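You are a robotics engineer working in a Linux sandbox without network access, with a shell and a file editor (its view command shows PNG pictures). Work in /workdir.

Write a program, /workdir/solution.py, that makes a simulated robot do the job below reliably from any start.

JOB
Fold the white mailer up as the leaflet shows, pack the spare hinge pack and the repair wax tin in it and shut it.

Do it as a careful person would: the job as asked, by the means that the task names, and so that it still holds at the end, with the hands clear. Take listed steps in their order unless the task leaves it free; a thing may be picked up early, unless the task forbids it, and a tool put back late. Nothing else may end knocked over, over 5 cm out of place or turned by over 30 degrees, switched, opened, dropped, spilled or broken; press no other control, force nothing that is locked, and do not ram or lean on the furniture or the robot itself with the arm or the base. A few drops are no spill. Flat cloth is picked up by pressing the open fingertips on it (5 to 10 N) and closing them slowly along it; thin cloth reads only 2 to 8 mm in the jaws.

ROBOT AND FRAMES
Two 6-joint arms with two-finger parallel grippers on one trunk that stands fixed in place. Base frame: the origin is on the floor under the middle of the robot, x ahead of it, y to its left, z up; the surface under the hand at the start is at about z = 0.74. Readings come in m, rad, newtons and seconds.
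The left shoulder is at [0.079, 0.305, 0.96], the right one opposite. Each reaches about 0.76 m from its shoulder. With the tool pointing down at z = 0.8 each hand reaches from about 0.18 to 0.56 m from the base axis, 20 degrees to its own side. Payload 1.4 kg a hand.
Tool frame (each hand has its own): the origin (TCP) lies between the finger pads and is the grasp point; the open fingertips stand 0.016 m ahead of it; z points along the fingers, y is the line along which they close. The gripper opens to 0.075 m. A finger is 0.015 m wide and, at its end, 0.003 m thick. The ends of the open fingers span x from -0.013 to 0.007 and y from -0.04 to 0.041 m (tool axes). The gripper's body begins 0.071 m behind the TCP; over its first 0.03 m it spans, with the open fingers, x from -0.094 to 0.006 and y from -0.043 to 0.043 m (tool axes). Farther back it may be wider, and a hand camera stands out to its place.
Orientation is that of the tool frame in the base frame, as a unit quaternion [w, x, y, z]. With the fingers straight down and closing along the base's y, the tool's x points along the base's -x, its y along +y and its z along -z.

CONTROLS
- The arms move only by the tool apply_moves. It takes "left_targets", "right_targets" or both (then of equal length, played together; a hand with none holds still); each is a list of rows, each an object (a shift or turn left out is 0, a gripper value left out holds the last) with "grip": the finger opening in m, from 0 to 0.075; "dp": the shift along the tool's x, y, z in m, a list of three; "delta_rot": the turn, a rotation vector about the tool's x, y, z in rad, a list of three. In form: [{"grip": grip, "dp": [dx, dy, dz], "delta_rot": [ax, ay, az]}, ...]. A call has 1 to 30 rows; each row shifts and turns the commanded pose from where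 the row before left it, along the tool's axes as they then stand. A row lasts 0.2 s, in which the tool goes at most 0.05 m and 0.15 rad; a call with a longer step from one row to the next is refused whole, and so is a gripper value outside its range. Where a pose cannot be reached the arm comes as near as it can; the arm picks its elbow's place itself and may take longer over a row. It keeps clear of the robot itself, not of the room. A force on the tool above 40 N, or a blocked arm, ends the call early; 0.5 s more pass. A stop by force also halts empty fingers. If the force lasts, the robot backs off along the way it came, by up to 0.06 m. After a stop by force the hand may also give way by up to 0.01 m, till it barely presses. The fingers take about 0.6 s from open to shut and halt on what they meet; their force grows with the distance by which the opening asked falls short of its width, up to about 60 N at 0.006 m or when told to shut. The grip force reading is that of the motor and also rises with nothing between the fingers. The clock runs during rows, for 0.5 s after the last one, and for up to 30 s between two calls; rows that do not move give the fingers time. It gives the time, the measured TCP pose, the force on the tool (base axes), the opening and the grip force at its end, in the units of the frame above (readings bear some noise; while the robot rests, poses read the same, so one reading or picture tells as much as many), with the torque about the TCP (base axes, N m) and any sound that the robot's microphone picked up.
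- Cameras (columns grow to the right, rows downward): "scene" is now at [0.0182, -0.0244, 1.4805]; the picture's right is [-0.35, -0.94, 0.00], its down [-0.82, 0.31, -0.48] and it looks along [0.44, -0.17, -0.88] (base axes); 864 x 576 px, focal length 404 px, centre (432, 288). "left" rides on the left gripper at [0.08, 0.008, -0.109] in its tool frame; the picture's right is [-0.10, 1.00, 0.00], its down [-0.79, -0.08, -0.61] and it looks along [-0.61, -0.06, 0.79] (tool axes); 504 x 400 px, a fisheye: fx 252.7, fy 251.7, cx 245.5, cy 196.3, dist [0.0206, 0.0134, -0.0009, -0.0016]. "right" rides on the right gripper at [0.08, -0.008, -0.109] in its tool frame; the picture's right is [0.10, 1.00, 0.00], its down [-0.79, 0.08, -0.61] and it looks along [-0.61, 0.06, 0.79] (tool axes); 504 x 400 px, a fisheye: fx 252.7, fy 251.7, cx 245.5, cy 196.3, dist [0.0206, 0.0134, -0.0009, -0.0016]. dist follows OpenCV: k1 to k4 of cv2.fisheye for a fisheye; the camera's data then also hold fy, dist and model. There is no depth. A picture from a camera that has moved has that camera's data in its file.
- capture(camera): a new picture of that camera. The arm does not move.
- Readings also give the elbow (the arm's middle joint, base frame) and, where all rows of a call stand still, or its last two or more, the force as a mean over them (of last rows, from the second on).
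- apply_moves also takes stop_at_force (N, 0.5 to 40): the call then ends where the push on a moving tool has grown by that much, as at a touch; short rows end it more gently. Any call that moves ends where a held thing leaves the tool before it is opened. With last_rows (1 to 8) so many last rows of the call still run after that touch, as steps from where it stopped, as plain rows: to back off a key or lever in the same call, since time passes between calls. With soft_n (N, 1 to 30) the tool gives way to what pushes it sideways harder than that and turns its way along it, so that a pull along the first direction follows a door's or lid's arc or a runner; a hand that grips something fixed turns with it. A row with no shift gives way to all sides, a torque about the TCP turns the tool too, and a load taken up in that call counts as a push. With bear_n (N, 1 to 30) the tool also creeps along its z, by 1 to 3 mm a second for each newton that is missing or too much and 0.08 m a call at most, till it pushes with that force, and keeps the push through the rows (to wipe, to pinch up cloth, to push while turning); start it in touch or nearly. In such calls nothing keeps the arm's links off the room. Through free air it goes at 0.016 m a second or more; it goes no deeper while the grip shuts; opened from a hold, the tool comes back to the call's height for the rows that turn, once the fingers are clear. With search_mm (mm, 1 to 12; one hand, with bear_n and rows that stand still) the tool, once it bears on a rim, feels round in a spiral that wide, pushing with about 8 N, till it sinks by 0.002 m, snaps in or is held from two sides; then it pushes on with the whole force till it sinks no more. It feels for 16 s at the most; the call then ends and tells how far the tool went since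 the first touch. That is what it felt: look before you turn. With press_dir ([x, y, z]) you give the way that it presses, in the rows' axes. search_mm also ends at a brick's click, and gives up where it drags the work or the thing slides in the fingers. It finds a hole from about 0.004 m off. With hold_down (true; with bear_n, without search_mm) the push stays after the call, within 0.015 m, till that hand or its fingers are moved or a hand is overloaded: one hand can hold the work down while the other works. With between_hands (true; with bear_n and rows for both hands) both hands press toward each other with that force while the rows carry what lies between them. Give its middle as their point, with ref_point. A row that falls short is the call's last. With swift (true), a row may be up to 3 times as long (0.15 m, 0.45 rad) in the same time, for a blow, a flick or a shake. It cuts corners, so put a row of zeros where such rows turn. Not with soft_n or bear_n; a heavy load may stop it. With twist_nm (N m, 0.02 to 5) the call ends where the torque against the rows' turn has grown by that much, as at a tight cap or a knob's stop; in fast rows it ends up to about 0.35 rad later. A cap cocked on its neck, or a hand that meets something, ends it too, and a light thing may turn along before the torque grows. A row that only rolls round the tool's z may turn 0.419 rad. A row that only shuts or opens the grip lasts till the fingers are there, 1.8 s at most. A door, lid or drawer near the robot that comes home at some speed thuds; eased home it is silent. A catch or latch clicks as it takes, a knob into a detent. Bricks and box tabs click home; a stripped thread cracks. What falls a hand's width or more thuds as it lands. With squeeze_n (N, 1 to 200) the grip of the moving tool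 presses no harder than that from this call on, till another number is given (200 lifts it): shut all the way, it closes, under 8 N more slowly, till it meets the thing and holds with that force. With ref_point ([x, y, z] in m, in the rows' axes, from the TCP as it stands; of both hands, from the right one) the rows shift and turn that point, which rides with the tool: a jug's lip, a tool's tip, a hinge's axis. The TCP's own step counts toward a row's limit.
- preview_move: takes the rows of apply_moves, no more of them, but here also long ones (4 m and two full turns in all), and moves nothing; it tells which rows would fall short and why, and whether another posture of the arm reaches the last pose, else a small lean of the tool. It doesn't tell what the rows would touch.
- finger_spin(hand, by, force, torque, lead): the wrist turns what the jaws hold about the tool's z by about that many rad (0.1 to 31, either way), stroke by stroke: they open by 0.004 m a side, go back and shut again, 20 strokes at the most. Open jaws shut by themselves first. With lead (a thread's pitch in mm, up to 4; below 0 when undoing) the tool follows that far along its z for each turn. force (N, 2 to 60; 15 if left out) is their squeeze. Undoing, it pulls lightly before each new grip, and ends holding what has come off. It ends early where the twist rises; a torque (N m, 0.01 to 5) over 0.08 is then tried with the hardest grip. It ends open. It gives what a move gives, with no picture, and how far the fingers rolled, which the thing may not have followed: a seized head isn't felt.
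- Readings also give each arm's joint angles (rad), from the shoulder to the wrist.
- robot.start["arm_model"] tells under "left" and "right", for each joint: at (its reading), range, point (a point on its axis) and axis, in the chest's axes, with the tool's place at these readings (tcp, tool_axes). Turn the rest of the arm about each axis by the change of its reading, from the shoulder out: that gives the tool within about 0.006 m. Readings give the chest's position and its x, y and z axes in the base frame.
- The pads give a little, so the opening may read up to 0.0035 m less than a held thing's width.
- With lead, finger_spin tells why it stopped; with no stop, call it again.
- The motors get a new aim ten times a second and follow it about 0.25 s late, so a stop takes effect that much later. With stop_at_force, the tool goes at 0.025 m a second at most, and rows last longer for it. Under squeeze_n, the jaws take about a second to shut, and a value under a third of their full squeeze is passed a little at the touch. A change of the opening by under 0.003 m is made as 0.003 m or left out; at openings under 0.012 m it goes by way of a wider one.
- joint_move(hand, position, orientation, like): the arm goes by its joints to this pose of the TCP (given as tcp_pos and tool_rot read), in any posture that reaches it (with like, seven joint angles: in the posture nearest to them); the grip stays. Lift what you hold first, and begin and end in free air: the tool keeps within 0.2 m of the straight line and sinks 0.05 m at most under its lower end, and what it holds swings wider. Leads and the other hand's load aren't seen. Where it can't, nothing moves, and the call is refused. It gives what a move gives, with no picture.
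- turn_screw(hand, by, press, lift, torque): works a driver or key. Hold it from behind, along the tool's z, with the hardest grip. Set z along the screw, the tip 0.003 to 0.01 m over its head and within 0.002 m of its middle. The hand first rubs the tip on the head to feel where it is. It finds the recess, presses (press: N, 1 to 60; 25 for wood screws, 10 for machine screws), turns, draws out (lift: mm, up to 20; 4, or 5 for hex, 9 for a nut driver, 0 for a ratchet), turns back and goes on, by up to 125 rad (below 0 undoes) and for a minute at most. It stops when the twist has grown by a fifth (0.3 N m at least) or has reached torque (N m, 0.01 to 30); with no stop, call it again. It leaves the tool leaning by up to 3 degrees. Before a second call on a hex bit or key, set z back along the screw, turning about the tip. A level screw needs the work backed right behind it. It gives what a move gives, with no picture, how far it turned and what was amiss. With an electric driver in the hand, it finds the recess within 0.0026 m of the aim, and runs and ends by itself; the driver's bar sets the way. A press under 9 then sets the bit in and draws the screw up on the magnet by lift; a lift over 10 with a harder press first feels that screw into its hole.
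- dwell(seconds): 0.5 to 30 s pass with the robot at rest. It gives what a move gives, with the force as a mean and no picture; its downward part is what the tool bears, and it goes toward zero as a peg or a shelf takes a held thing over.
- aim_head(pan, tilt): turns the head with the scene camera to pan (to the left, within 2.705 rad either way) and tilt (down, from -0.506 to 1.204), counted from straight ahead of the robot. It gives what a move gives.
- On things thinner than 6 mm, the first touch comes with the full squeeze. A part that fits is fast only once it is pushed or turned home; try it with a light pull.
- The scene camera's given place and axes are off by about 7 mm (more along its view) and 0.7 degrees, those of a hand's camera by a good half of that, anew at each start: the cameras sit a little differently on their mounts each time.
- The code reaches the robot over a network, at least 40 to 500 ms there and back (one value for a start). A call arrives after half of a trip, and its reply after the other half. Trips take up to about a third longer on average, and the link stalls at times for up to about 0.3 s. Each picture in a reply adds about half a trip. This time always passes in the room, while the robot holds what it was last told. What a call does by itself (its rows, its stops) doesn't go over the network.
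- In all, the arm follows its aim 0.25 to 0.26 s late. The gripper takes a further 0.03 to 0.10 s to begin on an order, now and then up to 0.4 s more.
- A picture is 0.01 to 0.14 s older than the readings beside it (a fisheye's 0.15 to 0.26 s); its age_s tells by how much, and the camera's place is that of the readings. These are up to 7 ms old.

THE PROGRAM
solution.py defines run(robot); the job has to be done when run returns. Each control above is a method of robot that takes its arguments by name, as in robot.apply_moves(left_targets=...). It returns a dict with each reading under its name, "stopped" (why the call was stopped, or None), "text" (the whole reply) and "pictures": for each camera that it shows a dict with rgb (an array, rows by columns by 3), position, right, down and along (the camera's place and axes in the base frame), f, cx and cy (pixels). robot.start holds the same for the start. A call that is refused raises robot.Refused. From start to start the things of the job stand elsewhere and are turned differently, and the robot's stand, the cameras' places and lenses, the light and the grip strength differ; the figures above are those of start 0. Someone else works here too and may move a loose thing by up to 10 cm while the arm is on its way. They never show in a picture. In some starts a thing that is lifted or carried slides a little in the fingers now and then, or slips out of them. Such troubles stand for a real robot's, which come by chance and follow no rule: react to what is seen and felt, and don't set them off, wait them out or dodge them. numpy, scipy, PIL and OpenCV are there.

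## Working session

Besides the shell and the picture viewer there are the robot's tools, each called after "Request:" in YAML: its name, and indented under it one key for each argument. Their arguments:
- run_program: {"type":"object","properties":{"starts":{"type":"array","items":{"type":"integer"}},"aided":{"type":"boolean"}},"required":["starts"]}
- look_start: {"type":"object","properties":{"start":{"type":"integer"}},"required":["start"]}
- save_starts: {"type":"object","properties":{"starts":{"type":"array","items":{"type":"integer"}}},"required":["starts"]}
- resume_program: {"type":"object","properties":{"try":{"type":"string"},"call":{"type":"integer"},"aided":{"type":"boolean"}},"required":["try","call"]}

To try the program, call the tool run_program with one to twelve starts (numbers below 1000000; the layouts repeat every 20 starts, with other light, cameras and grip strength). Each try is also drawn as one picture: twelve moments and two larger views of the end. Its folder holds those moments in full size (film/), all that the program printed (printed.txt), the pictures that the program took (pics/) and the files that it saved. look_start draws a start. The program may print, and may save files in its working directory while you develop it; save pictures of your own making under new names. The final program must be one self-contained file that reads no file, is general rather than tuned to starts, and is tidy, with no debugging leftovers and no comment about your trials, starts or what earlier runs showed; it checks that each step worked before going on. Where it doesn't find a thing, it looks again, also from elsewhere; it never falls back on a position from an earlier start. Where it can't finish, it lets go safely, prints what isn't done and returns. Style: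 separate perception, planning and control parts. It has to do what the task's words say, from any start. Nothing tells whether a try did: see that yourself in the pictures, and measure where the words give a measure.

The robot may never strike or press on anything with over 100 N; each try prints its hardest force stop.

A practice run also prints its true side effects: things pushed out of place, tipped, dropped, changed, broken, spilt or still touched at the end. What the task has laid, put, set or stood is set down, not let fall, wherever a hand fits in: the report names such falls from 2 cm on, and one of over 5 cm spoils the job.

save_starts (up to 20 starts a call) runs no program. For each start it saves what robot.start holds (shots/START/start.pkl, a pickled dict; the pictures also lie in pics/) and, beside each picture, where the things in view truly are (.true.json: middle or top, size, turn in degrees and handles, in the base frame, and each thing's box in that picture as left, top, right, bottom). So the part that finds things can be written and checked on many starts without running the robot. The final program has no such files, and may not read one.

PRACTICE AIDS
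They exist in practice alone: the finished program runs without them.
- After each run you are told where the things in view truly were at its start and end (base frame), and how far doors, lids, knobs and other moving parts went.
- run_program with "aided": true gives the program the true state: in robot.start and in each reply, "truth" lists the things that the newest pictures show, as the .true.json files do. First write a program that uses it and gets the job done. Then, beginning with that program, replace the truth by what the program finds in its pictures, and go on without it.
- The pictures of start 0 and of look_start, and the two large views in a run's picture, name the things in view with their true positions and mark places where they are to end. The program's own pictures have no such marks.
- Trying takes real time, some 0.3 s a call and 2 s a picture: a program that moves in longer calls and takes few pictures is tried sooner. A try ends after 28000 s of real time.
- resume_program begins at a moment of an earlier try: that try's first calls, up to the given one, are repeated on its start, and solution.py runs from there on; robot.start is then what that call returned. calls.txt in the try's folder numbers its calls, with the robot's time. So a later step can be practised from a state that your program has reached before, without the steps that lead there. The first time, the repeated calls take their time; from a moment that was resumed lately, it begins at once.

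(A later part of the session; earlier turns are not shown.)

```bash
cd /workdir; ls runs/002_start11 runs/002_start11/*/ | head -40; cut -c1-420 runs/002_start11/printed.txt; head -5 runs/002_start11/calls.txt | cut -c1-300
```

```text
runs/002_start11:
calls.txt
film
film.png
pics
printed.txt
solution.py

runs/002_start11/film/:
00_0s.png
01_5s.png
02_5s.png
03_11s.png
04_11s.png
05_16s.png
06_16s.png
07_22s.png
08_22s.png
09_25s.png
10_25s.png
11_25s.png

runs/002_start11/pics/:
000_left.json
000_left.png
000_right.json
000_right.png
000_scene.json
000_scene.png
029_scene.json
029_scene.png
['Refused', 'start']
zero 0.9 [0.2879, 0.1751, 1.0058] [0.008, 0.006, 1.0, 0.006] [-0.4, -0.3, -0.9] None []
time_s: 0.9
left_tcp_pos: [0.2879, 0.1751, 1.0058]
left_tool_rot: [0.008, 0.006, 1.0, 0.006]
left_wrist_force: [-0.4, -0.3, -0.9]
left_mean force: [-0.03, 0.23, -0.28]
left_ft_torque: [-0.01, 0.02, -0.01]
left_width: 0.075
left_gripper_force: 0.2
left_joint angles: [0.442, 0.099, 0.0, 1.616, 1.415, 1.59, 0.429]
left_elbow: [0.102, 0.2801, 1.2231]
right_tcp_pos: [0.3561, -0.4777, 0.9513]
right_tool_rot: [0.005, 0.008, 1.0, -0.012]
right_wrist_force: [0.1, -0.1, 0.2]
right_mean force: [-0.16, 0.15, -0.26]
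right_ft_torque: [0.03, 0.02, -0.01]
right_width: 0.075
right_gripper_force: 0.0
right_joint angles: [-0.475, 0.417, 0.0, 1.431, 1.272, 1.588, -0.461]
right_elbow: [0.173, -0.3579, 1.201]
left joints allow a turn about the tool's z of: [2.618, -1.571]
chest position: [0.0001, 0.0001, 0.9598]
chest axes: [[1.0, 0.0, 0.0], [0.0, 1.0, 0.0], [0.0, 0.0, 1.0]]
head pan, tilt: [0.332, 0.948]
dict_keys(['stopped', 'text', 'time_s', 'left_tcp_pos', 'left_tool_rot', 'left_wrist_force', 'left_mean force', 'left_ft_torque', 'left_width', 'left_gripper_force', 'left_joint angles', 'left_elbow', 'right_tcp_pos', 'right_tool_rot', 'right_wrist_force', 'right_mean force', 'right_ft_torque', 'right_width', 'right_gripper_force', 'right_joint angles', 'right_elbow', "left joints allow a turn about the tool's z of",
0.43281984329223633
zero 2.1 [0.2879, 0.1751, 1.0058] [0.008, 0.006, 1.0, 0.006] [0.2, -1.1, 0.6] None []
zero 3.3 [0.2879, 0.1751, 1.0058] [0.008, 0.006, 1.0, 0.006] [0.0, 0.8, -0.1] None []
zero 4.5 [0.2879, 0.1751, 1.0058] [0.008, 0.006, 1.0, 0.006] [-0.2, -0.4, 0.2] None []
down 10 5.4 [0.2862, 0.1763, 0.9993] [0.002, 0.006, 1.0, 0.009] [1.8, -1.3, 1.7] None []
down 10 6.4 [0.2863, 0.176, 0.9893] [0.002, 0.006, 1.0, 0.009] [1.6, -0.6, 2.8] None []
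down 10 7.4 [0.2864, 0.1763, 0.98] [0.002, 0.005, 1.0, 0.009] [2.0, -1.7, 1.4] None []
down 10 8.4 [0.2871, 0.176, 0.9706] [0.004, 0.005, 1.0, 0.009] [0.1, -0.3, 2.8] None []
up 10 9.3 [0.2882, 0.1754, 0.9705] [0.006, 0.005, 1.0, 0.007] [-1.5, 0.6, -2.7] None []
up 10 10.3 [0.2891, 0.1741, 0.9802] [0.009, 0.006, 1.0, 0.006] [-1.1, 0.1, -2.6] None []
up 10 11.3 [0.2895, 0.1745, 0.9904] [0.01, 0.006, 1.0, 0.006] [-1.9, 1.3, -1.3] None []
up 10 12.3 [0.2893, 0.1747, 1.0003] [0.01, 0.006, 1.0, 0.005] [-1.4, 0.7, -2.1] None []
x 2 13.4 [0.2878, 0.175, 1.0004] [0.007, 0.006, 1.0, 0.007] [0.5, 0.5, -1.5] None []
x 2 14.4 [0.2877, 0.1749, 1.0004] [0.008, 0.007, 1.0, 0.007] [1.2, -0.8, -0.9] None []
x 2 15.4 [0.2876, 0.1748, 1.0005] [0.008, 0.007, 1.0, 0.007] [1.9, 0.5, 0.9] None []
x 2 16.4 [0.287, 0.1746, 1.0012] [0.009, 0.008, 1.0, 0.006] [2.7, -1.2, 0.0] None []
x 2 17.4 [0.286, 0.1738, 1.0033] [0.013, 0.009, 1.0, 0.004] [3.9, -0.5, 1.0] None []
x 2 18.4 [0.2838, 0.1741, 1.0031] [0.012, 0.008, 1.0, 0.004] [3.8, -1.0, 1.6] None []
y 2 19.4 [0.283, 0.1746, 1.0027] [0.011, 0.008, 1.0, 0.004] [2.2, -1.3, 1.6] None []
y 2 20.3 [0.2828, 0.1756, 1.0027] [0.011, 0.006, 1.0, 0.005] [2.9, -2.7, 1.1] None []
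y 2 21.4 [0.2828, 0.1762, 1.0031] [0.012, 0.005, 1.0, 0.004] [2.3, -2.0, 1.4] None []
y 2 22.4 [0.2819, 0.1783, 1.0027] [0.011, 0.003, 1.0, 0.005] [2.5, -2.1, 1.0] None []
y 2 23.4 [0.2826, 0.1806, 1.0031] [0.012, 0.003, 1.0, 0.005] [3.2, -1.3, 1.3] None []
y 2 24.4 [0.2826, 0.1819, 1.0028] [0.011, 0.003, 1.0, 0.005] [3.0, -2.2, 2.8] None []
12.012054920196533
taken
12.641002416610718
left hand would fall short: row 1 (row 1: joint 4 at its end (1 is at the shoulder); short by 0.382 m and 0.0 rad; no clear posture reaches the last pose from here)
[{'name': 'white mailer', 'centre': [0.395, 0.06, 0.741], 'size': [0.216, 0.133, 0.003], 'yaw': -97.0, 'tilt': 0, 'foot_top_z': [0.74, 0.743]}, {'name': 'spare hinge pack', 'centre': [0.352, 0.373, 0.75], 'size': [0.1, 0.052, 0.021], 'yaw': -128.0, 'tilt': 0, 'foot_top_z': [0.74, 0.761]}, {'name': 'white mailer inside', 'top': [0.399, 0.06, 0.743], 'size': [0.172, 0.106], 'yaw': -97.0}, {'name': 'repair wax tin', 'ce
1 0.9 s apply_moves
2 2.1 s apply_moves
3 3.3 s apply_moves
4 4.5 s apply_moves
5 5.4 s apply_moves
```

```bash
cd /workdir
cat > dev.py <<'E'
import numpy as np, pickle, cv2
from scipy.spatial.transform import Rotation as Rot
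np.set_printoptions(precision=4,suppress=True,linewidth=200)
def T(R=np.eye(3),p=(0,0,0)):
    M=np.eye(4); M[:3,:3]=R; M[:3,3]=p; return M
def rv(v): return Rot.from_rotvec(np.asarray(v,float)).as_matrix()
def logR(R): return Rot.from_matrix(R).as_rotvec()
def q2R(q): return Rot.from_quat([q[1],q[2],q[3],q[0]]).as_matrix()
def unit(v):
    v=np.asarray(v,float); return v/np.linalg.norm(v)
def frame(z,x):
    z=unit(z); x=np.asarray(x,float); x=unit(x-z*(x@z)); return np.column_stack([x,np.cross(z,x),z])
def inv(M): return T(M[:3,:3].T,-M[:3,:3].T@M[:3,3])
J=[0,1,3,4,5,6]
class Kin:
    def __init__(s,m,chest=(0,0,0.96)):
        s.q0=np.array(m['at'])[J]; s.lim=np.array(m['range'])[J]
        s.pt=np.array(m['point'])[J]+chest; s.ax=np.array([unit(a) for a in np.array(m['axis'])[J]])
        U,_,V=np.linalg.svd(np.array(m['tool_axes']).T)
        s.T0=T(U@V,np.array(m['tcp'])+chest)
        s.K=[np.array([[0,-a[2],a[1]],[a[2],0,-a[0]],[-a[1],a[0],0]]) for a in s.ax]
    def chain(s,q):
        R=np.eye(3); p=np.zeros(3); P=[];A=[]
        for i in range(6):
            P.append(R@s.pt[i]+p); A.append(R@s.ax[i])
            d=q[i]-s.q0[i]; K=s.K[i]; r=np.eye(3)+np.sin(d)*K+(1-np.cos(d))*K@K
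            p=p+R@(s.pt[i]-r@s.pt[i]); R=R@r
        return T(R,p)@s.T0,np.array(P),np.array(A)
    def fk(s,q): return s.chain(q)[0]
    def jac(s,q):
        M,P,A=s.chain(q); return M,np.vstack([np.cross(A,M[:3,3]-P).T,A.T])
    def ik(s,M,q=None,n=60):
        q=(s.q0 if q is None else q).copy()
        for _ in range(n):
            C,Jm=s.jac(q); e=np.r_[M[:3,3]-C[:3,3],0.2*logR(M[:3,:3]@C[:3,:3].T)]
            if np.linalg.norm(e)<2e-5: break
            Jm[3:]*=0.2
            d=np.linalg.solve(Jm.T@Jm+1e-5*np.eye(6),Jm.T@e); m=np.abs(d).max()
            q=np.clip(q+d*min(1,0.4/m),s.lim[:,0],s.lim[:,1])
        return q,np.linalg.norm(e)
class Bot:
    def __init__(s,robot,cmd=None):
        s.r=robot; s.last=robot.start; s.n=0
        s.am=robot.start.get('arm_model') or pickle.load(open('/workdir/shots/0/start.pkl','rb'))['arm_model']
        s.kin={h:Kin(s.am[h]) for h in ('left','right')}
        s.cmd=cmd or {h:s.pose(h) for h in ('left','right')}
        s.log=[]
    def pose(s,h): return T(q2R(s.last[h+'_tool_rot']),s.last[h+'_tcp_pos'])
    def q(s,h): return np.array(s.last[h+'_joint angles'])[J]
    def F(s,h): return np.array(s.last.get(h+'_mean force',s.last[h+'_wrist_force']))
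    def take(s,r):
        s.n+=1
        if 'left_tcp_pos' in r: s.last=r
        s.log.append(({k:v for k,v in r.items() if k not in('pictures','text')},{h:s.cmd[h].copy() for h in s.cmd}))
        return r
    def go(s,left=None,right=None,v=0.03,w=0.12,gl=None,gr=None,hold=0,**kw):
        """left/right: pose or list of poses (same count), commanded"""
        P={h:([p] if isinstance(p,np.ndarray) else list(p)) for h,p in (('left',left),('right',right)) if p is not None}
        G={'left':gl,'right':gr}
        for h in G:
            if G[h] is not None and h not in P: P[h]=[s.cmd[h]]*(len(next(iter(P.values()))) if P else 1)
        n=max(len(p) for p in P.values())
        for h in P: P[h]=P[h]+[P[h][-1]]*(n-len(P[h]))
        seq={h:[s.cmd[h]] for h in P}
        for i in range(n):
            k=1
            for h in P:
                a,b=seq[h][-1],P[h][i]
                k=max(k,int(np.ceil(np.linalg.norm(b[:3,3]-a[:3,3])/v-1e-6)),int(np.ceil(np.linalg.norm(logR(a[:3,:3].T@b[:3,:3]))/w-1e-6)))
            for h in P:
                a,b=seq[h][-1],P[h][i]; r=logR(a[:3,:3].T@b[:3,:3])
                seq[h]+=[T(a[:3,:3]@rv(r*j/k),a[:3,3]+(b[:3,3]-a[:3,3])*j/k) for j in range(1,k+1)]
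        for h in P: seq[h]+=[seq[h][-1]]*hold
        N=len(next(iter(seq.values())))-1
        for i in range(0,N,30):
            args={}
            for h in P:
                rows=[]
                for j in range(i,min(N,i+30)):
                    D=inv(seq[h][j])@seq[h][j+1]
                    row={'dp':D[:3,3].tolist(),'delta_rot':logR(D[:3,:3]).tolist()}
                    if G[h] is not None: row['grip']=float(G[h])
                    rows.append(row)
                args[h+'_targets']=rows; s.cmd[h]=seq[h][min(N,i+30)]
            r=s.take(s.r.apply_moves(**args,**kw))
            if r['stopped']:
                print('STOPPED',s.n,r['stopped']); break
        return r
    def err(s,h):
        a,b=s.pose(h),s.cmd[h]; return np.round((b[:3,3]-a[:3,3])*1000,1),np.round(np.degrees(logR(b[:3,:3]@a[:3,:3].T)),1)
    def show(s,h,tag=''):
        print(s.n,tag,h[0],'p',np.round(s.pose(h)[:3,3]*1000,1),'cmd-p',*s.err(h),'F',np.round(s.F(h),1),'w',s.last[h+'_width'])
    def cap(s,c,name=None):
        r=s.take(s.r.capture(camera=c)); p=r['pictures'][c]
        s.truth={t['name'].replace('white mailer ',''):t for t in r.get('truth',[])}
        p['robot']={k:v for k,v in s.last.items() if k not in('pictures','text')}; p['truth']=s.truth
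        if name:
            pickle.dump(p,open(f'{name}.pkl','wb'))
        return p
    def angles(s): 
        return ' '.join(f"{''.join(w[0] for w in k.split())}={t['now']:.0f}" for k,t in s.truth.items() if 'now' in t and abs(t['now'])>0.4)
def mailer(truth):
    if isinstance(truth,list): truth={t['name']:t for t in truth}
    m=truth['white mailer']
    return T(rv([0,0,np.radians(m['yaw'])]),[m['centre'][0],m['centre'][1],0.74])
E
cat > solution.py <<'E'
import sys; sys.path.insert(0,'/workdir')
from dev import *
def run(robot):
    b=Bot(robot); B=mailer(robot.start['truth'])
    b.take(robot.aim_head(pan=0,tilt=1.1))
    down=frame([0,0,-1],[-1,0,0])
    # gripper portraits
    Lp=T(frame([0.3,-1,-0.2],[0,0,1]),[0.36,0.08,0.97])
    b.go(left=T(down,[0.3,0.3,0.97]),right=T(down,[0.36,-0.15,0.93]))
    b.go(left=Lp); b.show('left'); b.show('right')
    for i,a in enumerate([-0.8,0,0.8,1.57,2.2]):
        b.go(right=T(rv([0,0,a])@down,[0.38,-0.12,0.90]),gr=0.075 if i%2 else 0.0,hold=2); b.show('right')
        b.cap('left',f'g{i}')
    b.go(left=T(down,[0.3,0.3,0.97]),right=T(down,[0.36,-0.3,0.95]))
    b.go(left=T(down,[0.2,0.45,0.97]),right=T(down,[0.2,-0.45,0.97]))
    b.cap('scene','s0')
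    for i,p in enumerate([[0.42,0.06,0.9],[0.42,0.2,0.84],[0.42,0.06,0.82]]):
        b.go(left=T(frame([0.25,0,-1],[-1,0,0]),p)); b.show('left')
        b.cap('left',f'l{i}')
    pickle.dump(b.log,open('log.pkl','wb'))
E
```

```text
(no output)
```

Request:
run_program:
  starts: [11]
  aided: true

```text
start 11: the program ran to its end; ended at 40 s after 22 calls; force stops 0; side effects: none; picture: runs/003_start11/film.png
truly, at the start (base frame, m): white mailer middle [0.395, 0.06, 0.741], turned -97.0 degrees; spare hinge pack middle [0.352, 0.373, 0.75], turned -128.0 degrees; white mailer inside top [0.399, 0.06, 0.743], turned -97.0 degrees; repair wax tin middle [0.491, -0.223, 0.749], turned -63.0 degrees; white mailer left front ear middle [0.315, 0.207, 0.741], turned to -0.0 degrees (shut 90.0, open 0.0); white mailer front wall middle [0.297, 0.073, 0.741], turned to 0.0 degrees (shut 90.0, open 0.0); white mailer left outer wall middle [0.413, 0.2, 0.741], turned to 0.0 degrees (shut 90.0, open 0.0); white mailer left wall top middle [0.418, 0.236, 0.741], turned to 0.0 degrees (shut 90.0, open 0.0); white mailer left inner wall middle [0.422, 0.271, 0.741], turned to 0.0 degrees (shut 90.0, open 0.0); white mailer left back ear middle [0.509, 0.181, 0.741], turned to 0.0 degrees (shut 90.0, open 0.0); white mailer right front ear middle [0.28, -0.061, 0.741], turned to -0.0 degrees (shut 90.0, open 0.0); white mailer back wall middle [0.493, 0.048, 0.741], turned to -0.0 degrees (shut 90.0, open 0.0); white mailer right outer wall middle [0.376, -0.079, 0.741], turned to 0.0 degrees (shut 90.0, open 0.0); white mailer right inner wall middle [0.367, -0.15, 0.741], turned to 0.0 degrees (shut 90.0, open 0.0); white mailer right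 wall top middle [0.372, -0.115, 0.741], turned to 0.0 degrees (shut 90.0, open 0.0); white mailer right back ear middle [0.474, -0.086, 0.741], turned to 0.0 degrees (shut 90.0, open 0.0)
truly, at the end (base frame, m): white mailer middle [0.395, 0.06, 0.741], turned -97.0 degrees; spare hinge pack middle [0.352, 0.373, 0.75], turned -128.0 degrees; white mailer inside top [0.399, 0.06, 0.743], turned -97.0 degrees; repair wax tin middle [0.491, -0.223, 0.749], turned -63.0 degrees; white mailer back wall middle [0.493, 0.048, 0.741], turned to -0.0 degrees (shut 90.0, open 0.0); white mailer left outer wall middle [0.413, 0.2, 0.741], turned to 0.0 degrees (shut 90.0, open 0.0); white mailer front wall middle [0.297, 0.073, 0.741], turned to 0.0 degrees (shut 90.0, open 0.0); white mailer left back ear middle [0.509, 0.181, 0.741], turned to 0.0 degrees (shut 90.0, open 0.0); white mailer left wall top middle [0.418, 0.236, 0.741], turned to 0.0 degrees (shut 90.0, open 0.0); white mailer left front ear middle [0.315, 0.207, 0.741], turned to -0.0 degrees (shut 90.0, open 0.0); white mailer right outer wall middle [0.376, -0.079, 0.741], turned to 0.0 degrees (shut 90.0, open 0.0); white mailer lid middle [0.589, 0.035, 0.741], turned to -0.0 degrees (shut 90.0, open 0.0); white mailer right back ear middle [0.474, -0.086, 0.741], turned to 0.0 degrees (shut 90.0, open 0.0); white mailer left inner wall middle [0.422, 0.271, 0.741], turned to 0.0 degrees (shut 90.0, open 0.0); white mailer left lid wing middle [0.606, 0.155, 0.741], turned to 0.0 degrees (shut 90.0, open 0.0); white mailer right front ear middle [0.28, -0.061, 0.741], turned to -0.0 degrees (shut 90.0, open 0.0)
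truly, parts that move: white mailer left front ear turns from 90 (shut) to 0 (open) degrees: -0 at the start, -0 to -0 on the way, -0 at the end; white mailer front wall turns from 90 (shut) to 0 (open) degrees: 0 at the start, 0 to 0 on the way, 0 at the end; white mailer left outer wall turns from 90 (shut) to 0 (open) degrees: 0 at the start, 0 to 0 on the way, 0 at the end; white mailer left wall top turns from 90 (shut) to 0 (open) degrees: 0 at the start, 0 to 0 on the way, 0 at the end; white mailer left inner wall turns from 90 (shut) to 0 (open) degrees: 0 at the start, 0 to 0 on the way, 0 at the end; white mailer left back ear turns from 90 (shut) to 0 (open) degrees: 0 at the start, 0 to 0 on the way, 0 at the end; white mailer right front ear turns from 90 (shut) to 0 (open) degrees: -0 at the start, -0 to -0 on the way, -0 at the end; white mailer back wall turns from 90 (shut) to 0 (open) degrees: -0 at the start, -0 to -0 on the way, -0 at the end
3  l p [351.  108.2 958.5] cmd-p [  9.  -28.2  11.5] [-10.7   5.   11. ] F [ 2.7  1.6 -1. ] w 0.075
3  r p [ 355.9 -153.4  931.8] cmd-p [ 4.1  3.4 -1.8] [ 0.2  0.3 -0.5] F [-3.9 -1.6 -1.4] w 0.075
4  r p [ 380.9 -118.6  911.5] cmd-p [ -0.9  -1.4 -11.5] [-0.4  1.5 -0.9] F [0.  0.4 1.9] w 0.0
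6  r p [ 380.2 -122.8  903.1] cmd-p [-0.2  2.8 -3.1] [-0.2  1.1  1.5] F [-4.8 -2.4 -1.2] w 0.075
8  r p [ 381.1 -122.3  903.1] cmd-p [-1.1  2.3 -3.1] [-0.3  1.   1.3] F [-3.2 -2.5 -0.5] w 0.0
10  r p [ 379.3 -123.8  892.9] cmd-p [0.7 3.8 7.1] [ 1.4 -1.5  1.4] F [ 5.1  3.2 -0.1] w 0.0748
12  r p [ 380.2 -123.7  893. ] cmd-p [-0.2  3.7  7. ] [ 1.2 -1.2  1.1] F [4.6 3.  0.2] w 0.0
17  l p [408.7  90.7 905. ] cmd-p [ 11.3 -30.7  -5. ] [-8.3  5.1 12.1] F [-2.6  3.5 -1.5] w 0.075
19  l p [445.3 233.1 859.2] cmd-p [-25.3 -33.1 -19.2] [-10.1   4.3   9.3] F [ 5.1 -2.2 -1.6] w 0.075
21  l p [423.5  96.8 827.8] cmd-p [ -3.5 -36.8  -7.8] [-7.9  5.9 12.3] F [-4.1  2.5  0.1] w 0.075
```

```bash
cd /workdir; ls runs/003_start11 runs/003_start11/pics | tr '\n' ' '; cat > mont.py <<'E'
import sys, cv2, numpy as np, pickle
# usage: mont.py out cols scale files...   (file may be path:x0,y0,x1,y1)
out,cols,sc=sys.argv[1],int(sys.argv[2]),float(sys.argv[3]); ims=[]
for f in sys.argv[4:]:
    crop=None
    if ':' in f: f,c=f.split(':'); crop=list(map(int,c.split(',')))
    im=pickle.load(open(f,'rb'))['rgb'][:,:,::-1].copy() if f.endswith('.pkl') else cv2.imread(f)
    if crop: im=im[crop[1]:crop[3],crop[0]:crop[2]]
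    im=cv2.resize(im,None,fx=sc,fy=sc,interpolation=cv2.INTER_CUBIC if sc>1 else cv2.INTER_AREA)
    cv2.putText(im,f.split('/')[-1][:-4],(3,13),0,0.45,(0,255,255),1); ims.append(im)
H=max(i.shape[0] for i in ims); W=max(i.shape[1] for i in ims)
M=np.zeros((H*((len(ims)+cols-1)//cols),W*cols,3),np.uint8)
for k,i in enumerate(ims): M[k//cols*H:k//cols*H+i.shape[0],k%cols*W:k%cols*W+i.shape[1]]=i
cv2.imwrite(out,M)
E
R=runs/003_start11; python3 mont.py tmp/a.png 3 1 $R/g{0,1,2,3,4}.pkl $R/l{0,1,2}.pkl
```

```text
runs/003_start11: calls.txt film film.png g0.pkl g1.pkl g2.pkl g3.pkl g4.pkl l0.pkl l1.pkl l2.pkl log.pkl pics printed.txt s0.pkl solution.py  runs/003_start11/pics: 000_left.json 000_left.png 000_right.json 000_right.png 000_scene.json 000_scene.png 006_left.json 006_left.png 009_left.json 009_left.png 011_left.json 011_left.png 014_left.json 014_left.png 016_left.json 016_left.png 020_scene.json 020_scene.png 022_left.json 022_left.png 025_left.json 025_left.png 027_left.json 027_left.png 
```

View /workdir/tmp/a.png

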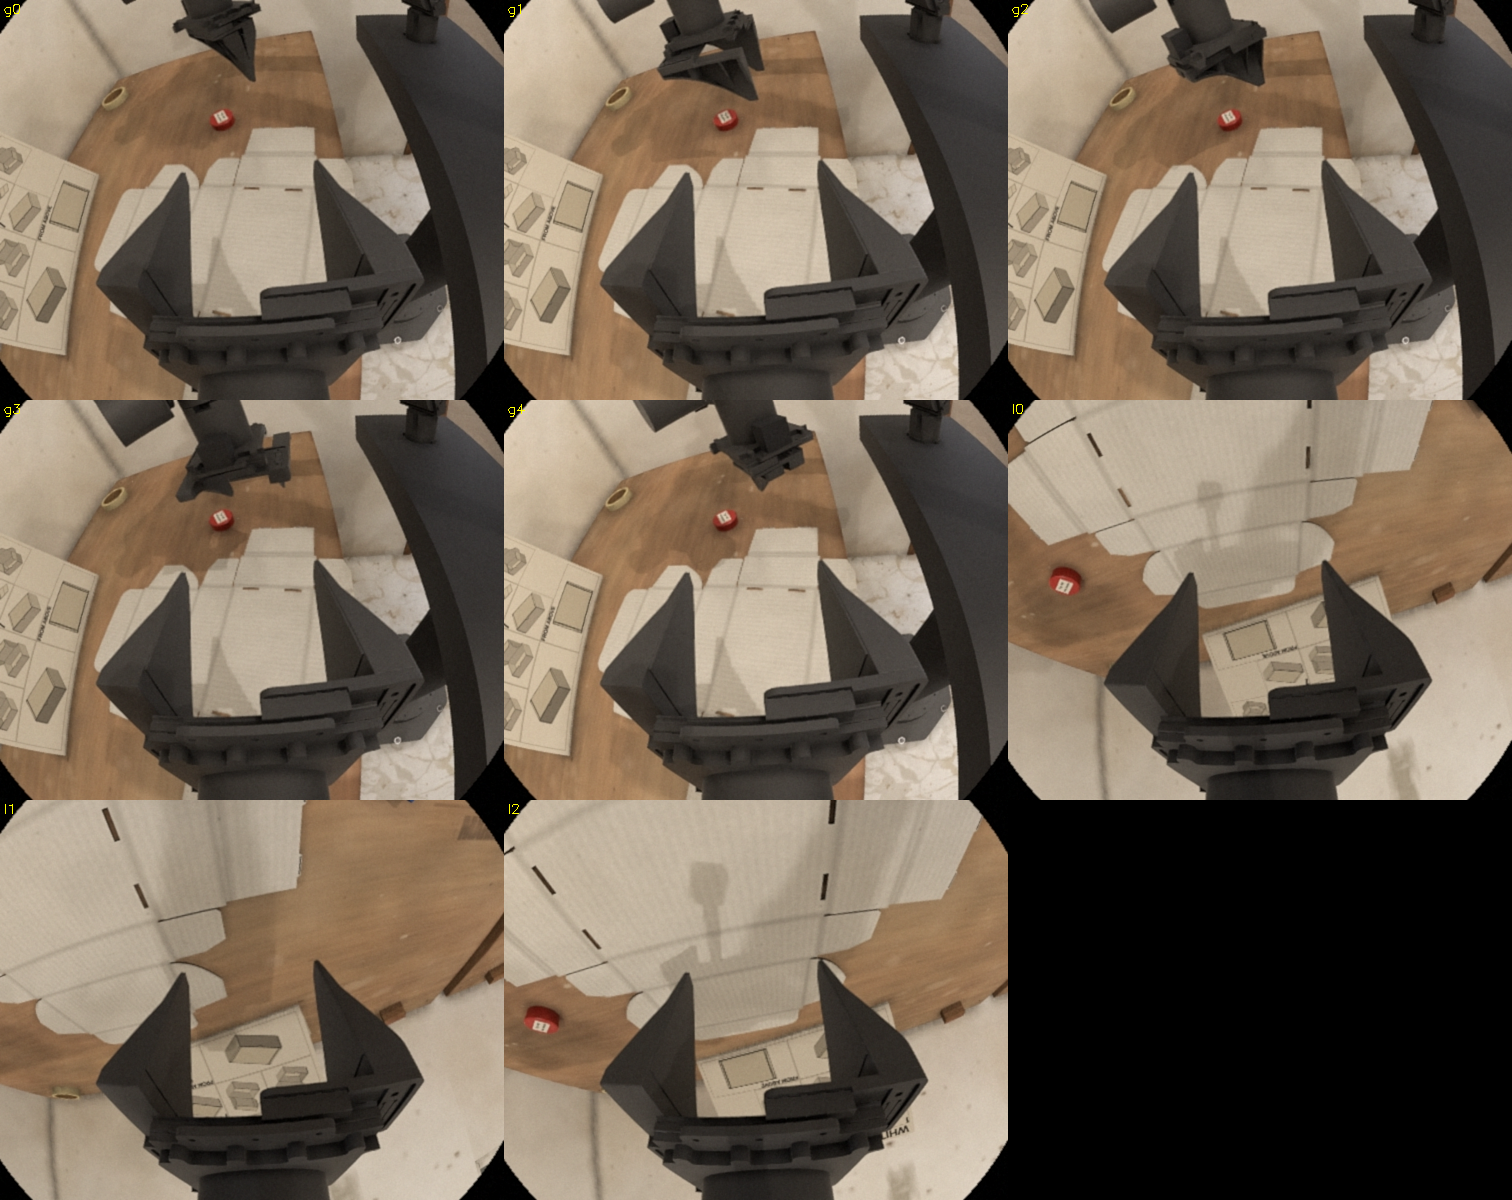

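```bash
cd /workdir; cat > tmp/t.py <<'E'
import sys; sys.path.insert(0,'/workdir')
from dev import *
am=pickle.load(open('shots/11/start.pkl','rb'))['arm_model']
for h in am:
    k=Kin(am[h]); q=np.array([0,0,np.pi/2,np.pi/2,np.pi/2,0]); M,P,A=k.chain(q); print(h,M,P,A,k.lim,sep='\n')
k=Kin(am['right'])
for p in [[0.25,0.05,1.25],[0.22,0.05,1.3],[0.28,0.05,1.25]]:
  for a in [-1.57,-0.8,0,0.8,1.57,2.4,3.14]:
    R=frame([0,1,0],[0,0,1])@rv([0,0,a]); M=T(R,np.array(p)+R@[0.044,0,0])
    print(p,a,k.ik(M,np.array([0.7,0,1.5,0,1.,0]),200))
E
python3 tmp/t.py
```

```text
left
[[-1.      0.      0.0001  0.281 ]
 [ 0.      1.     -0.      0.3   ]
 [-0.0001 -0.     -1.      1.0438]
 [ 0.      0.      0.      1.    ]]
[[0.06   0.3    0.9191]
 [0.08   0.3    0.96  ]
 [0.08   0.2999 1.224 ]
 [0.325  0.2999 1.284 ]
 [0.3644 0.3    1.21  ]
 [0.325  0.3    1.1747]]
[[ 0.      0.     -1.    ]
 [ 0.      1.      0.    ]
 [ 0.      1.      0.    ]
 [ 0.      1.      0.    ]
 [ 1.     -0.      0.0002]
 [-0.0001  0.      1.    ]]
[[-2.5831  3.0194]
 [-1.5359  2.0595]
 [ 0.0349  3.0543]
 [-1.5359  1.5359]
 [ 0.0349  3.1067]
 [-2.0595  2.0595]]
right
[[-1.      0.      0.      0.281 ]
 [ 0.      1.     -0.     -0.3001]
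 [-0.     -0.     -1.      1.0437]
 [ 0.      0.      0.      1.    ]]
[[ 0.06   -0.3     0.9191]
 [ 0.08   -0.2999  0.96  ]
 [ 0.08   -0.3     1.224 ]
 [ 0.325  -0.2999  1.284 ]
 [ 0.3645 -0.3     1.21  ]
 [ 0.325  -0.3     1.1747]]
[[ 0.      0.      1.    ]
 [ 0.      1.      0.    ]
 [ 0.      1.      0.    ]
 [ 0.      1.      0.    ]
 [-1.      0.     -0.0001]
 [ 0.     -0.     -1.    ]]
[[-2.5831  3.0194]
 [-1.5359  2.0595]
 [ 0.0349  3.0543]
 [-1.5359  1.5359]
 [ 0.0349  3.1067]
 [-2.0595  2.0595]]
[0.25, 0.05, 1.25] -1.57 (array([ 0.7688, -0.3045,  1.9632, -0.0879,  0.7688,  1.5716]), np.float64(1.0831861361848624e-07))
[0.25, 0.05, 1.25] -0.8 (array([ 0.7648, -0.3009,  1.9644, -0.0925,  0.7648,  2.0595]), np.float64(0.05775351406643361))
[0.25, 0.05, 1.25] 0 (array([ 0.8137, -0.3575,  2.0728, -0.1447,  0.8136, -2.0595]), np.float64(0.22154267086997959))
[0.25, 0.05, 1.25] 0.8 (array([ 0.7723, -0.3087,  1.9701, -0.0906,  0.7722, -2.0595]), np.float64(0.05775577936452652))
[0.25, 0.05, 1.25] 1.57 (array([ 0.7684, -0.3042,  1.9634, -0.0883,  0.7684, -1.5716]), np.float64(4.00072147053378e-08))
[0.25, 0.05, 1.25] 2.4 (array([ 0.7686, -0.3044,  1.9636, -0.0884,  0.7685, -0.7416]), np.float64(1.1595496173941516e-07))
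[0.25, 0.05, 1.25] 3.14 (array([ 0.7687, -0.3046,  1.9637, -0.0883,  0.7687, -0.0015]), np.float64(2.940226848499233e-06))
[0.22, 0.05, 1.3] -1.57 (array([ 0.8545, -0.3316,  1.7756,  0.1268,  0.8545,  1.5716]), np.float64(9.768509256071025e-08))
[0.22, 0.05, 1.3] -0.8 (array([ 0.8499, -0.3293,  1.778 ,  0.1222,  0.8498,  2.0595]), np.float64(0.057757695327707505))
[0.22, 0.05, 1.3] 0 (array([ 0.9074, -0.3923,  1.8911,  0.0719,  0.9073, -2.0595]), np.float64(0.22155466176327765))
[0.22, 0.05, 1.3] 0.8 (array([ 0.8586, -0.336 ,  1.7827,  0.1241,  0.8586, -2.0595]), np.float64(0.05775911526475435))
[0.22, 0.05, 1.3] 1.57 (array([ 0.8541, -0.3314,  1.7759,  0.1264,  0.8541, -1.5716]), np.float64(2.251892072423249e-08))
[0.22, 0.05, 1.3] 2.4 (array([ 0.8543, -0.3316,  1.7762,  0.1263,  0.8542, -0.7416]), np.float64(1.0481207692052236e-07))
[0.22, 0.05, 1.3] 3.14 (array([ 0.8545, -0.3317,  1.7762,  0.1263,  0.8544, -0.0015]), np.float64(1.7597281304370568e-06))
[0.28, 0.05, 1.25] -1.57 (array([ 0.6959, -0.2201,  1.9019, -0.111 ,  0.6959,  1.5717]), np.float64(1.2991230138115163e-07))
[0.28, 0.05, 1.25] -0.8 (array([ 0.6926, -0.2162,  1.9025, -0.1153,  0.6925,  2.0595]), np.float64(0.05774856938993917))
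[0.28, 0.05, 1.25] 0 (array([ 0.7341, -0.2742,  2.0167, -0.172 ,  0.7339, -2.0595]), np.float64(0.22152827517476203))
[0.28, 0.05, 1.25] 0.8 (array([ 0.6989, -0.2244,  1.9093, -0.1141,  0.6988, -2.0595]), np.float64(0.05775168931359332))
[0.28, 0.05, 1.25] 1.57 (array([ 0.6956, -0.2198,  1.9021, -0.1114,  0.6956, -1.5716]), np.float64(5.7007584219466035e-08))
[0.28, 0.05, 1.25] 2.4 (array([ 0.6958, -0.22  ,  1.9023, -0.1115,  0.6957, -0.7416]), np.float64(1.2430013853102348e-07))
[0.28, 0.05, 1.25] 3.14 (array([ 0.6959, -0.2202,  1.9024, -0.1115,  0.6958, -0.0015]), np.float64(2.5822099041976855e-07))
```

```bash
cd /workdir; cat >> dev.py <<'E'
def R2q(R):
    q=Rot.from_matrix(R).as_quat(); return [float(q[3]),float(q[0]),float(q[1]),float(q[2])]
def jmove(b,h,M):
    r=b.take(b.r.joint_move(hand=h,position=M[:3,3].tolist(),orientation=R2q(M[:3,:3]))); b.cmd[h]=M.copy(); return r
def jpath(b,h,q,q0=None,n=None):
    k=b.kin[h]; q0=k.ik(b.cmd[h],b.q(h))[0] if q0 is None else q0
    n=n or int(np.abs(q-q0).max()/0.08)+1
    return [k.fk(q0+(q-q0)*i/n) for i in range(1,n+1)]
E
cat > solution.py <<'E'
import sys; sys.path.insert(0,'/workdir')
from dev import *
def run(robot):
    b=Bot(robot)
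    b.take(robot.aim_head(pan=0,tilt=0.7))
    k=b.kin['right']
    q=np.array([0.9,-0.4,1.75,0.2,0.9,0]); 
    R=frame([0,1,0],[0,0,-1]); q,e=k.ik(T(R,np.array([0.2,0.07,1.33])+R@[0.044,0,0]),q,100); print(q,e)
    b.go(right=jpath(b,'right',q)); b.show('right')
    for g in (0.0,0.075):
        for i,a in enumerate(np.linspace(-1.95,1.95,9)*(1 if g else -1)):
            q[5]=a; b.go(right=jpath(b,'right',q),gr=g,hold=3); b.show('right')
            b.cap('scene',f'g{int(g>0)}_{i}')
    rng=np.random.default_rng(0)
    for h in ('right','left'):
        for i in range(25):
            qq=np.array([rng.uniform(-0.5,0.5),rng.uniform(0.1,0.5),rng.uniform(1.3,1.7),rng.uniform(0.,1.0),rng.uniform(1,2.1),rng.uniform(-1.5,1.5)])
            if b.kin[h].fk(qq)[2,3]<0.88 or b.kin[h].fk(qq)[0,3]>0.55: continue
            b.go(**{h:jpath(b,h,qq)},hold=4)
    pickle.dump(b.log,open('log.pkl','wb'))
    print(' '*3000)
E
```

```text
(no output)
```

Request:
run_program:
  starts: [6]

```text
start 6: the program ran to its end; ended at 218 s after 71 calls; force stops 0; side effects: none; picture: runs/004_start6/film.png
truly, at the start (base frame, m): white mailer middle [0.454, -0.044, 0.741], turned -119.0 degrees; spare hinge pack middle [0.665, 0.25, 0.75], turned 115.0 degrees; white mailer inside top [0.458, -0.046, 0.743], turned -119.0 degrees; repair wax tin middle [0.554, -0.379, 0.749], turned 55.0 degrees; white mailer right inner wall middle [0.352, -0.23, 0.741], turned to 0.0 degrees (shut 90.0, open 0.0); white mailer right wall top middle [0.369, -0.199, 0.741], turned to 0.0 degrees (shut 90.0, open 0.0); white mailer right back ear middle [0.475, -0.209, 0.741], turned to 0.0 degrees (shut 90.0, open 0.0); white mailer right outer wall middle [0.386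, -0.168, 0.741], turned to 0.0 degrees (shut 90.0, open 0.0); white mailer left front ear middle [0.433, 0.121, 0.741], turned to -0.0 degrees (shut 90.0, open 0.0)
truly, at the end (base frame, m): white mailer middle [0.454, -0.044, 0.741], turned -119.0 degrees; spare hinge pack middle [0.665, 0.25, 0.75], turned 115.0 degrees; white mailer inside top [0.458, -0.046, 0.743], turned -119.0 degrees; repair wax tin middle [0.554, -0.379, 0.749], turned 55.0 degrees; white mailer right back ear middle [0.475, -0.209, 0.741], turned to 0.0 degrees (shut 90.0, open 0.0); white mailer back wall middle [0.541, -0.092, 0.741], turned to -0.0 degrees (shut 90.0, open 0.0); white mailer right lid wing middle [0.569, -0.246, 0.741], turned to 0.0 degrees (shut 90.0, open 0.0); white mailer lid middle [0.626, -0.138, 0.741], turned to 0.0 degrees (shut 90.0, open 0.0); white mailer right outer wall middle [0.386, -0.168, 0.741], turned to 0.0 degrees (shut 90.0, open 0.0); white mailer left inner wall middle [0.556, 0.142, 0.741], turned to 0.0 degrees (shut 90.0, open 0.0); white mailer right wall top middle [0.369, -0.199, 0.741], turned to 0.0 degrees (shut 90.0, open 0.0); white mailer right inner wall middle [0.352, -0.23, 0.741], turned to 0.0 degrees (shut 90.0, open 0.0); white mailer left wall top middle [0.539, 0.111, 0.741], turned to 0.0 degrees (shut 90.0, open 0.0); white mailer tuck flap middle [0.709, -0.183, 0.741], turned to -0.0 degrees (shut 90.0, open 0.0); white mailer left front ear middle [0.433, 0.121, 0.741], turned to -0.0 degrees (shut 90.0, open 0.0); white mailer left lid wing middle [0.686, -0.033, 0.741], turned to 0.0 degrees (shut 90.0, open 0.0)
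truly, parts that move: white mailer right inner wall turns from 90 (shut) to 0 (open) degrees: 0 at the start, 0 to 0 on the way, 0 at the end; white mailer right wall top turns from 90 (shut) to 0 (open) degrees: 0 at the start, 0 to 0 on the way, 0 at the end; white mailer right back ear turns from 90 (shut) to 0 (open) degrees: 0 at the start, 0 to 0 on the way, 0 at the end; white mailer right outer wall turns from 90 (shut) to 0 (open) degrees: 0 at the start, 0 to 0 on the way, 0 at the end; white mailer left front ear turns from 90 (shut) to 0 (open) degrees: -0 at the start, -0 to -0 on the way, -0 at the end; white mailer front wall turns from 90 (shut) to 0 (open) degrees: 0 at the start, 0 to 0 on the way, 0 at the end; white mailer back wall turns from 90 (shut) to 0 (open) degrees: -0 at the start, -0 to -0 on the way, -0 at the end; white mailer right front ear turns from 90 (shut) to 0 (open) degrees: -0 at the start, -0 to -0 on the way, -0 at the end
```

```bash
cd /workdir; R=runs/004_start6; head -20 $R/printed.txt | cut -c1-150; python3 mont.py tmp/a.png 3 1.2 $(for i in 0 2 4 6 8; do echo $R/g0_$i.pkl:230,70,680,450; done) $(for i in 0 2 4 8; do echo $R/g1_$i.pkl:230,70,680,450; done)
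```

```text
[ 0.9687 -0.2726  1.6073  0.236   0.9688  0.    ] 1.8071916708949893e-05
3  r p [ 205.7   70.5 1282. ] cmd-p [-5.7 -0.5  4. ] [1.4 0.2 1.4] F [1.6 1.8 2.5] w 0.0751
4  r p [ 163.9   73.7 1341.4] cmd-p [-4.7 -3.7  4.8] [1.1 0.2 1.1] F [1.  1.2 1.9] w 0.0
6  r p [ 160.6   73.4 1321.9] cmd-p [-4.3 -3.4  3.3] [ 1.1 -1.8  1. ] F [1.5 1.4 2.7] w 0.0
8  r p [ 167.4   73.3 1300.2] cmd-p [-3.8 -3.3  5.1] [ 1.2 -1.9  0.9] F [1.  1.  1.9] w 0.0
10  r p [ 183.3   72.4 1285.9] cmd-p [-3.9 -2.4  5.2] [ 1.  -1.9  1.1] F [0.9 1.9 2.9] w 0.0
12  r p [ 203.8   72.3 1279.8] cmd-p [-3.8 -2.3  6.2] [ 1.  -1.6  1. ] F [1.  1.8 2.8] w 0.0
14  r p [ 224.2   71.9 1284. ] cmd-p [-3.6 -1.9  7.1] [ 1.1 -1.6  1. ] F [0.8 1.3 2.8] w 0.0
16  r p [ 240.6   71.9 1297.8] cmd-p [-4.2 -1.9  7.4] [ 1.  -1.7  1.1] F [1.1 1.5 2.4] w 0.0
18  r p [ 248.8   71.7 1317.4] cmd-p [-5.1 -1.7  7.7] [ 1.1 -1.6  0.9] F [0.5 1.1 2. ] w 0.0
20  r p [ 245.5   72.6 1338.2] cmd-p [-4.7 -2.6  8. ] [ 1.1 -1.8  0.8] F [0.4 0.7 0.8] w 0.0
22  r p [ 245.9   72.4 1338.5] cmd-p [-5.1 -2.4  7.7] [ 1.  -1.6  0.8] F [0.3 0.7 0.4] w 0.0751
24  r p [ 247.    72.4 1318.7] cmd-p [-3.3 -2.4  6.4] [1.1 0.1 0.5] F [0.2 0.9 0.8] w 0.0751
26  r p [ 240.9   71.6 1298.7] cmd-p [-4.5 -1.6  6.5] [1.1 0.1 0.7] F [0.3 1.2 1.7] w 0.0751
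28  r p [ 224.4   71.8 1284.4] cmd-p [-3.8 -1.8  6.7] [1.1 0.4 0.6] F [0.4 0.7 1.3] w 0.0751
30  r p [ 203.9   71.8 1279.2] cmd-p [-3.9 -1.8  6.8] [1.1 0.1 0.6] F [0.8 1.6 2.7] w 0.0751
32  r p [ 182.7   72.2 1284. ] cmd-p [-3.3 -2.2  7.1] [1.1 0.1 0.4] F [0.6 1.  2. ] w 0.0751
34  r p [ 166.6   72.6 1298. ] cmd-p [-3.  -2.6  7.3] [1.1 0.3 0.4] F [0.6 1.  1.1] w 0.0751
36  r p [ 159.4   72.8 1317.9] cmd-p [-3.1 -2.8  7.3] [1.1 0.3 0.5] F [0.6 1.2 2.3] w 0.0751
38  r p [ 162.4   73.2 1339.1] cmd-p [-3.2 -3.2  7.1] [1.2 0.  0.4] F [0.3 0.8 1.2] w 0.0751
```

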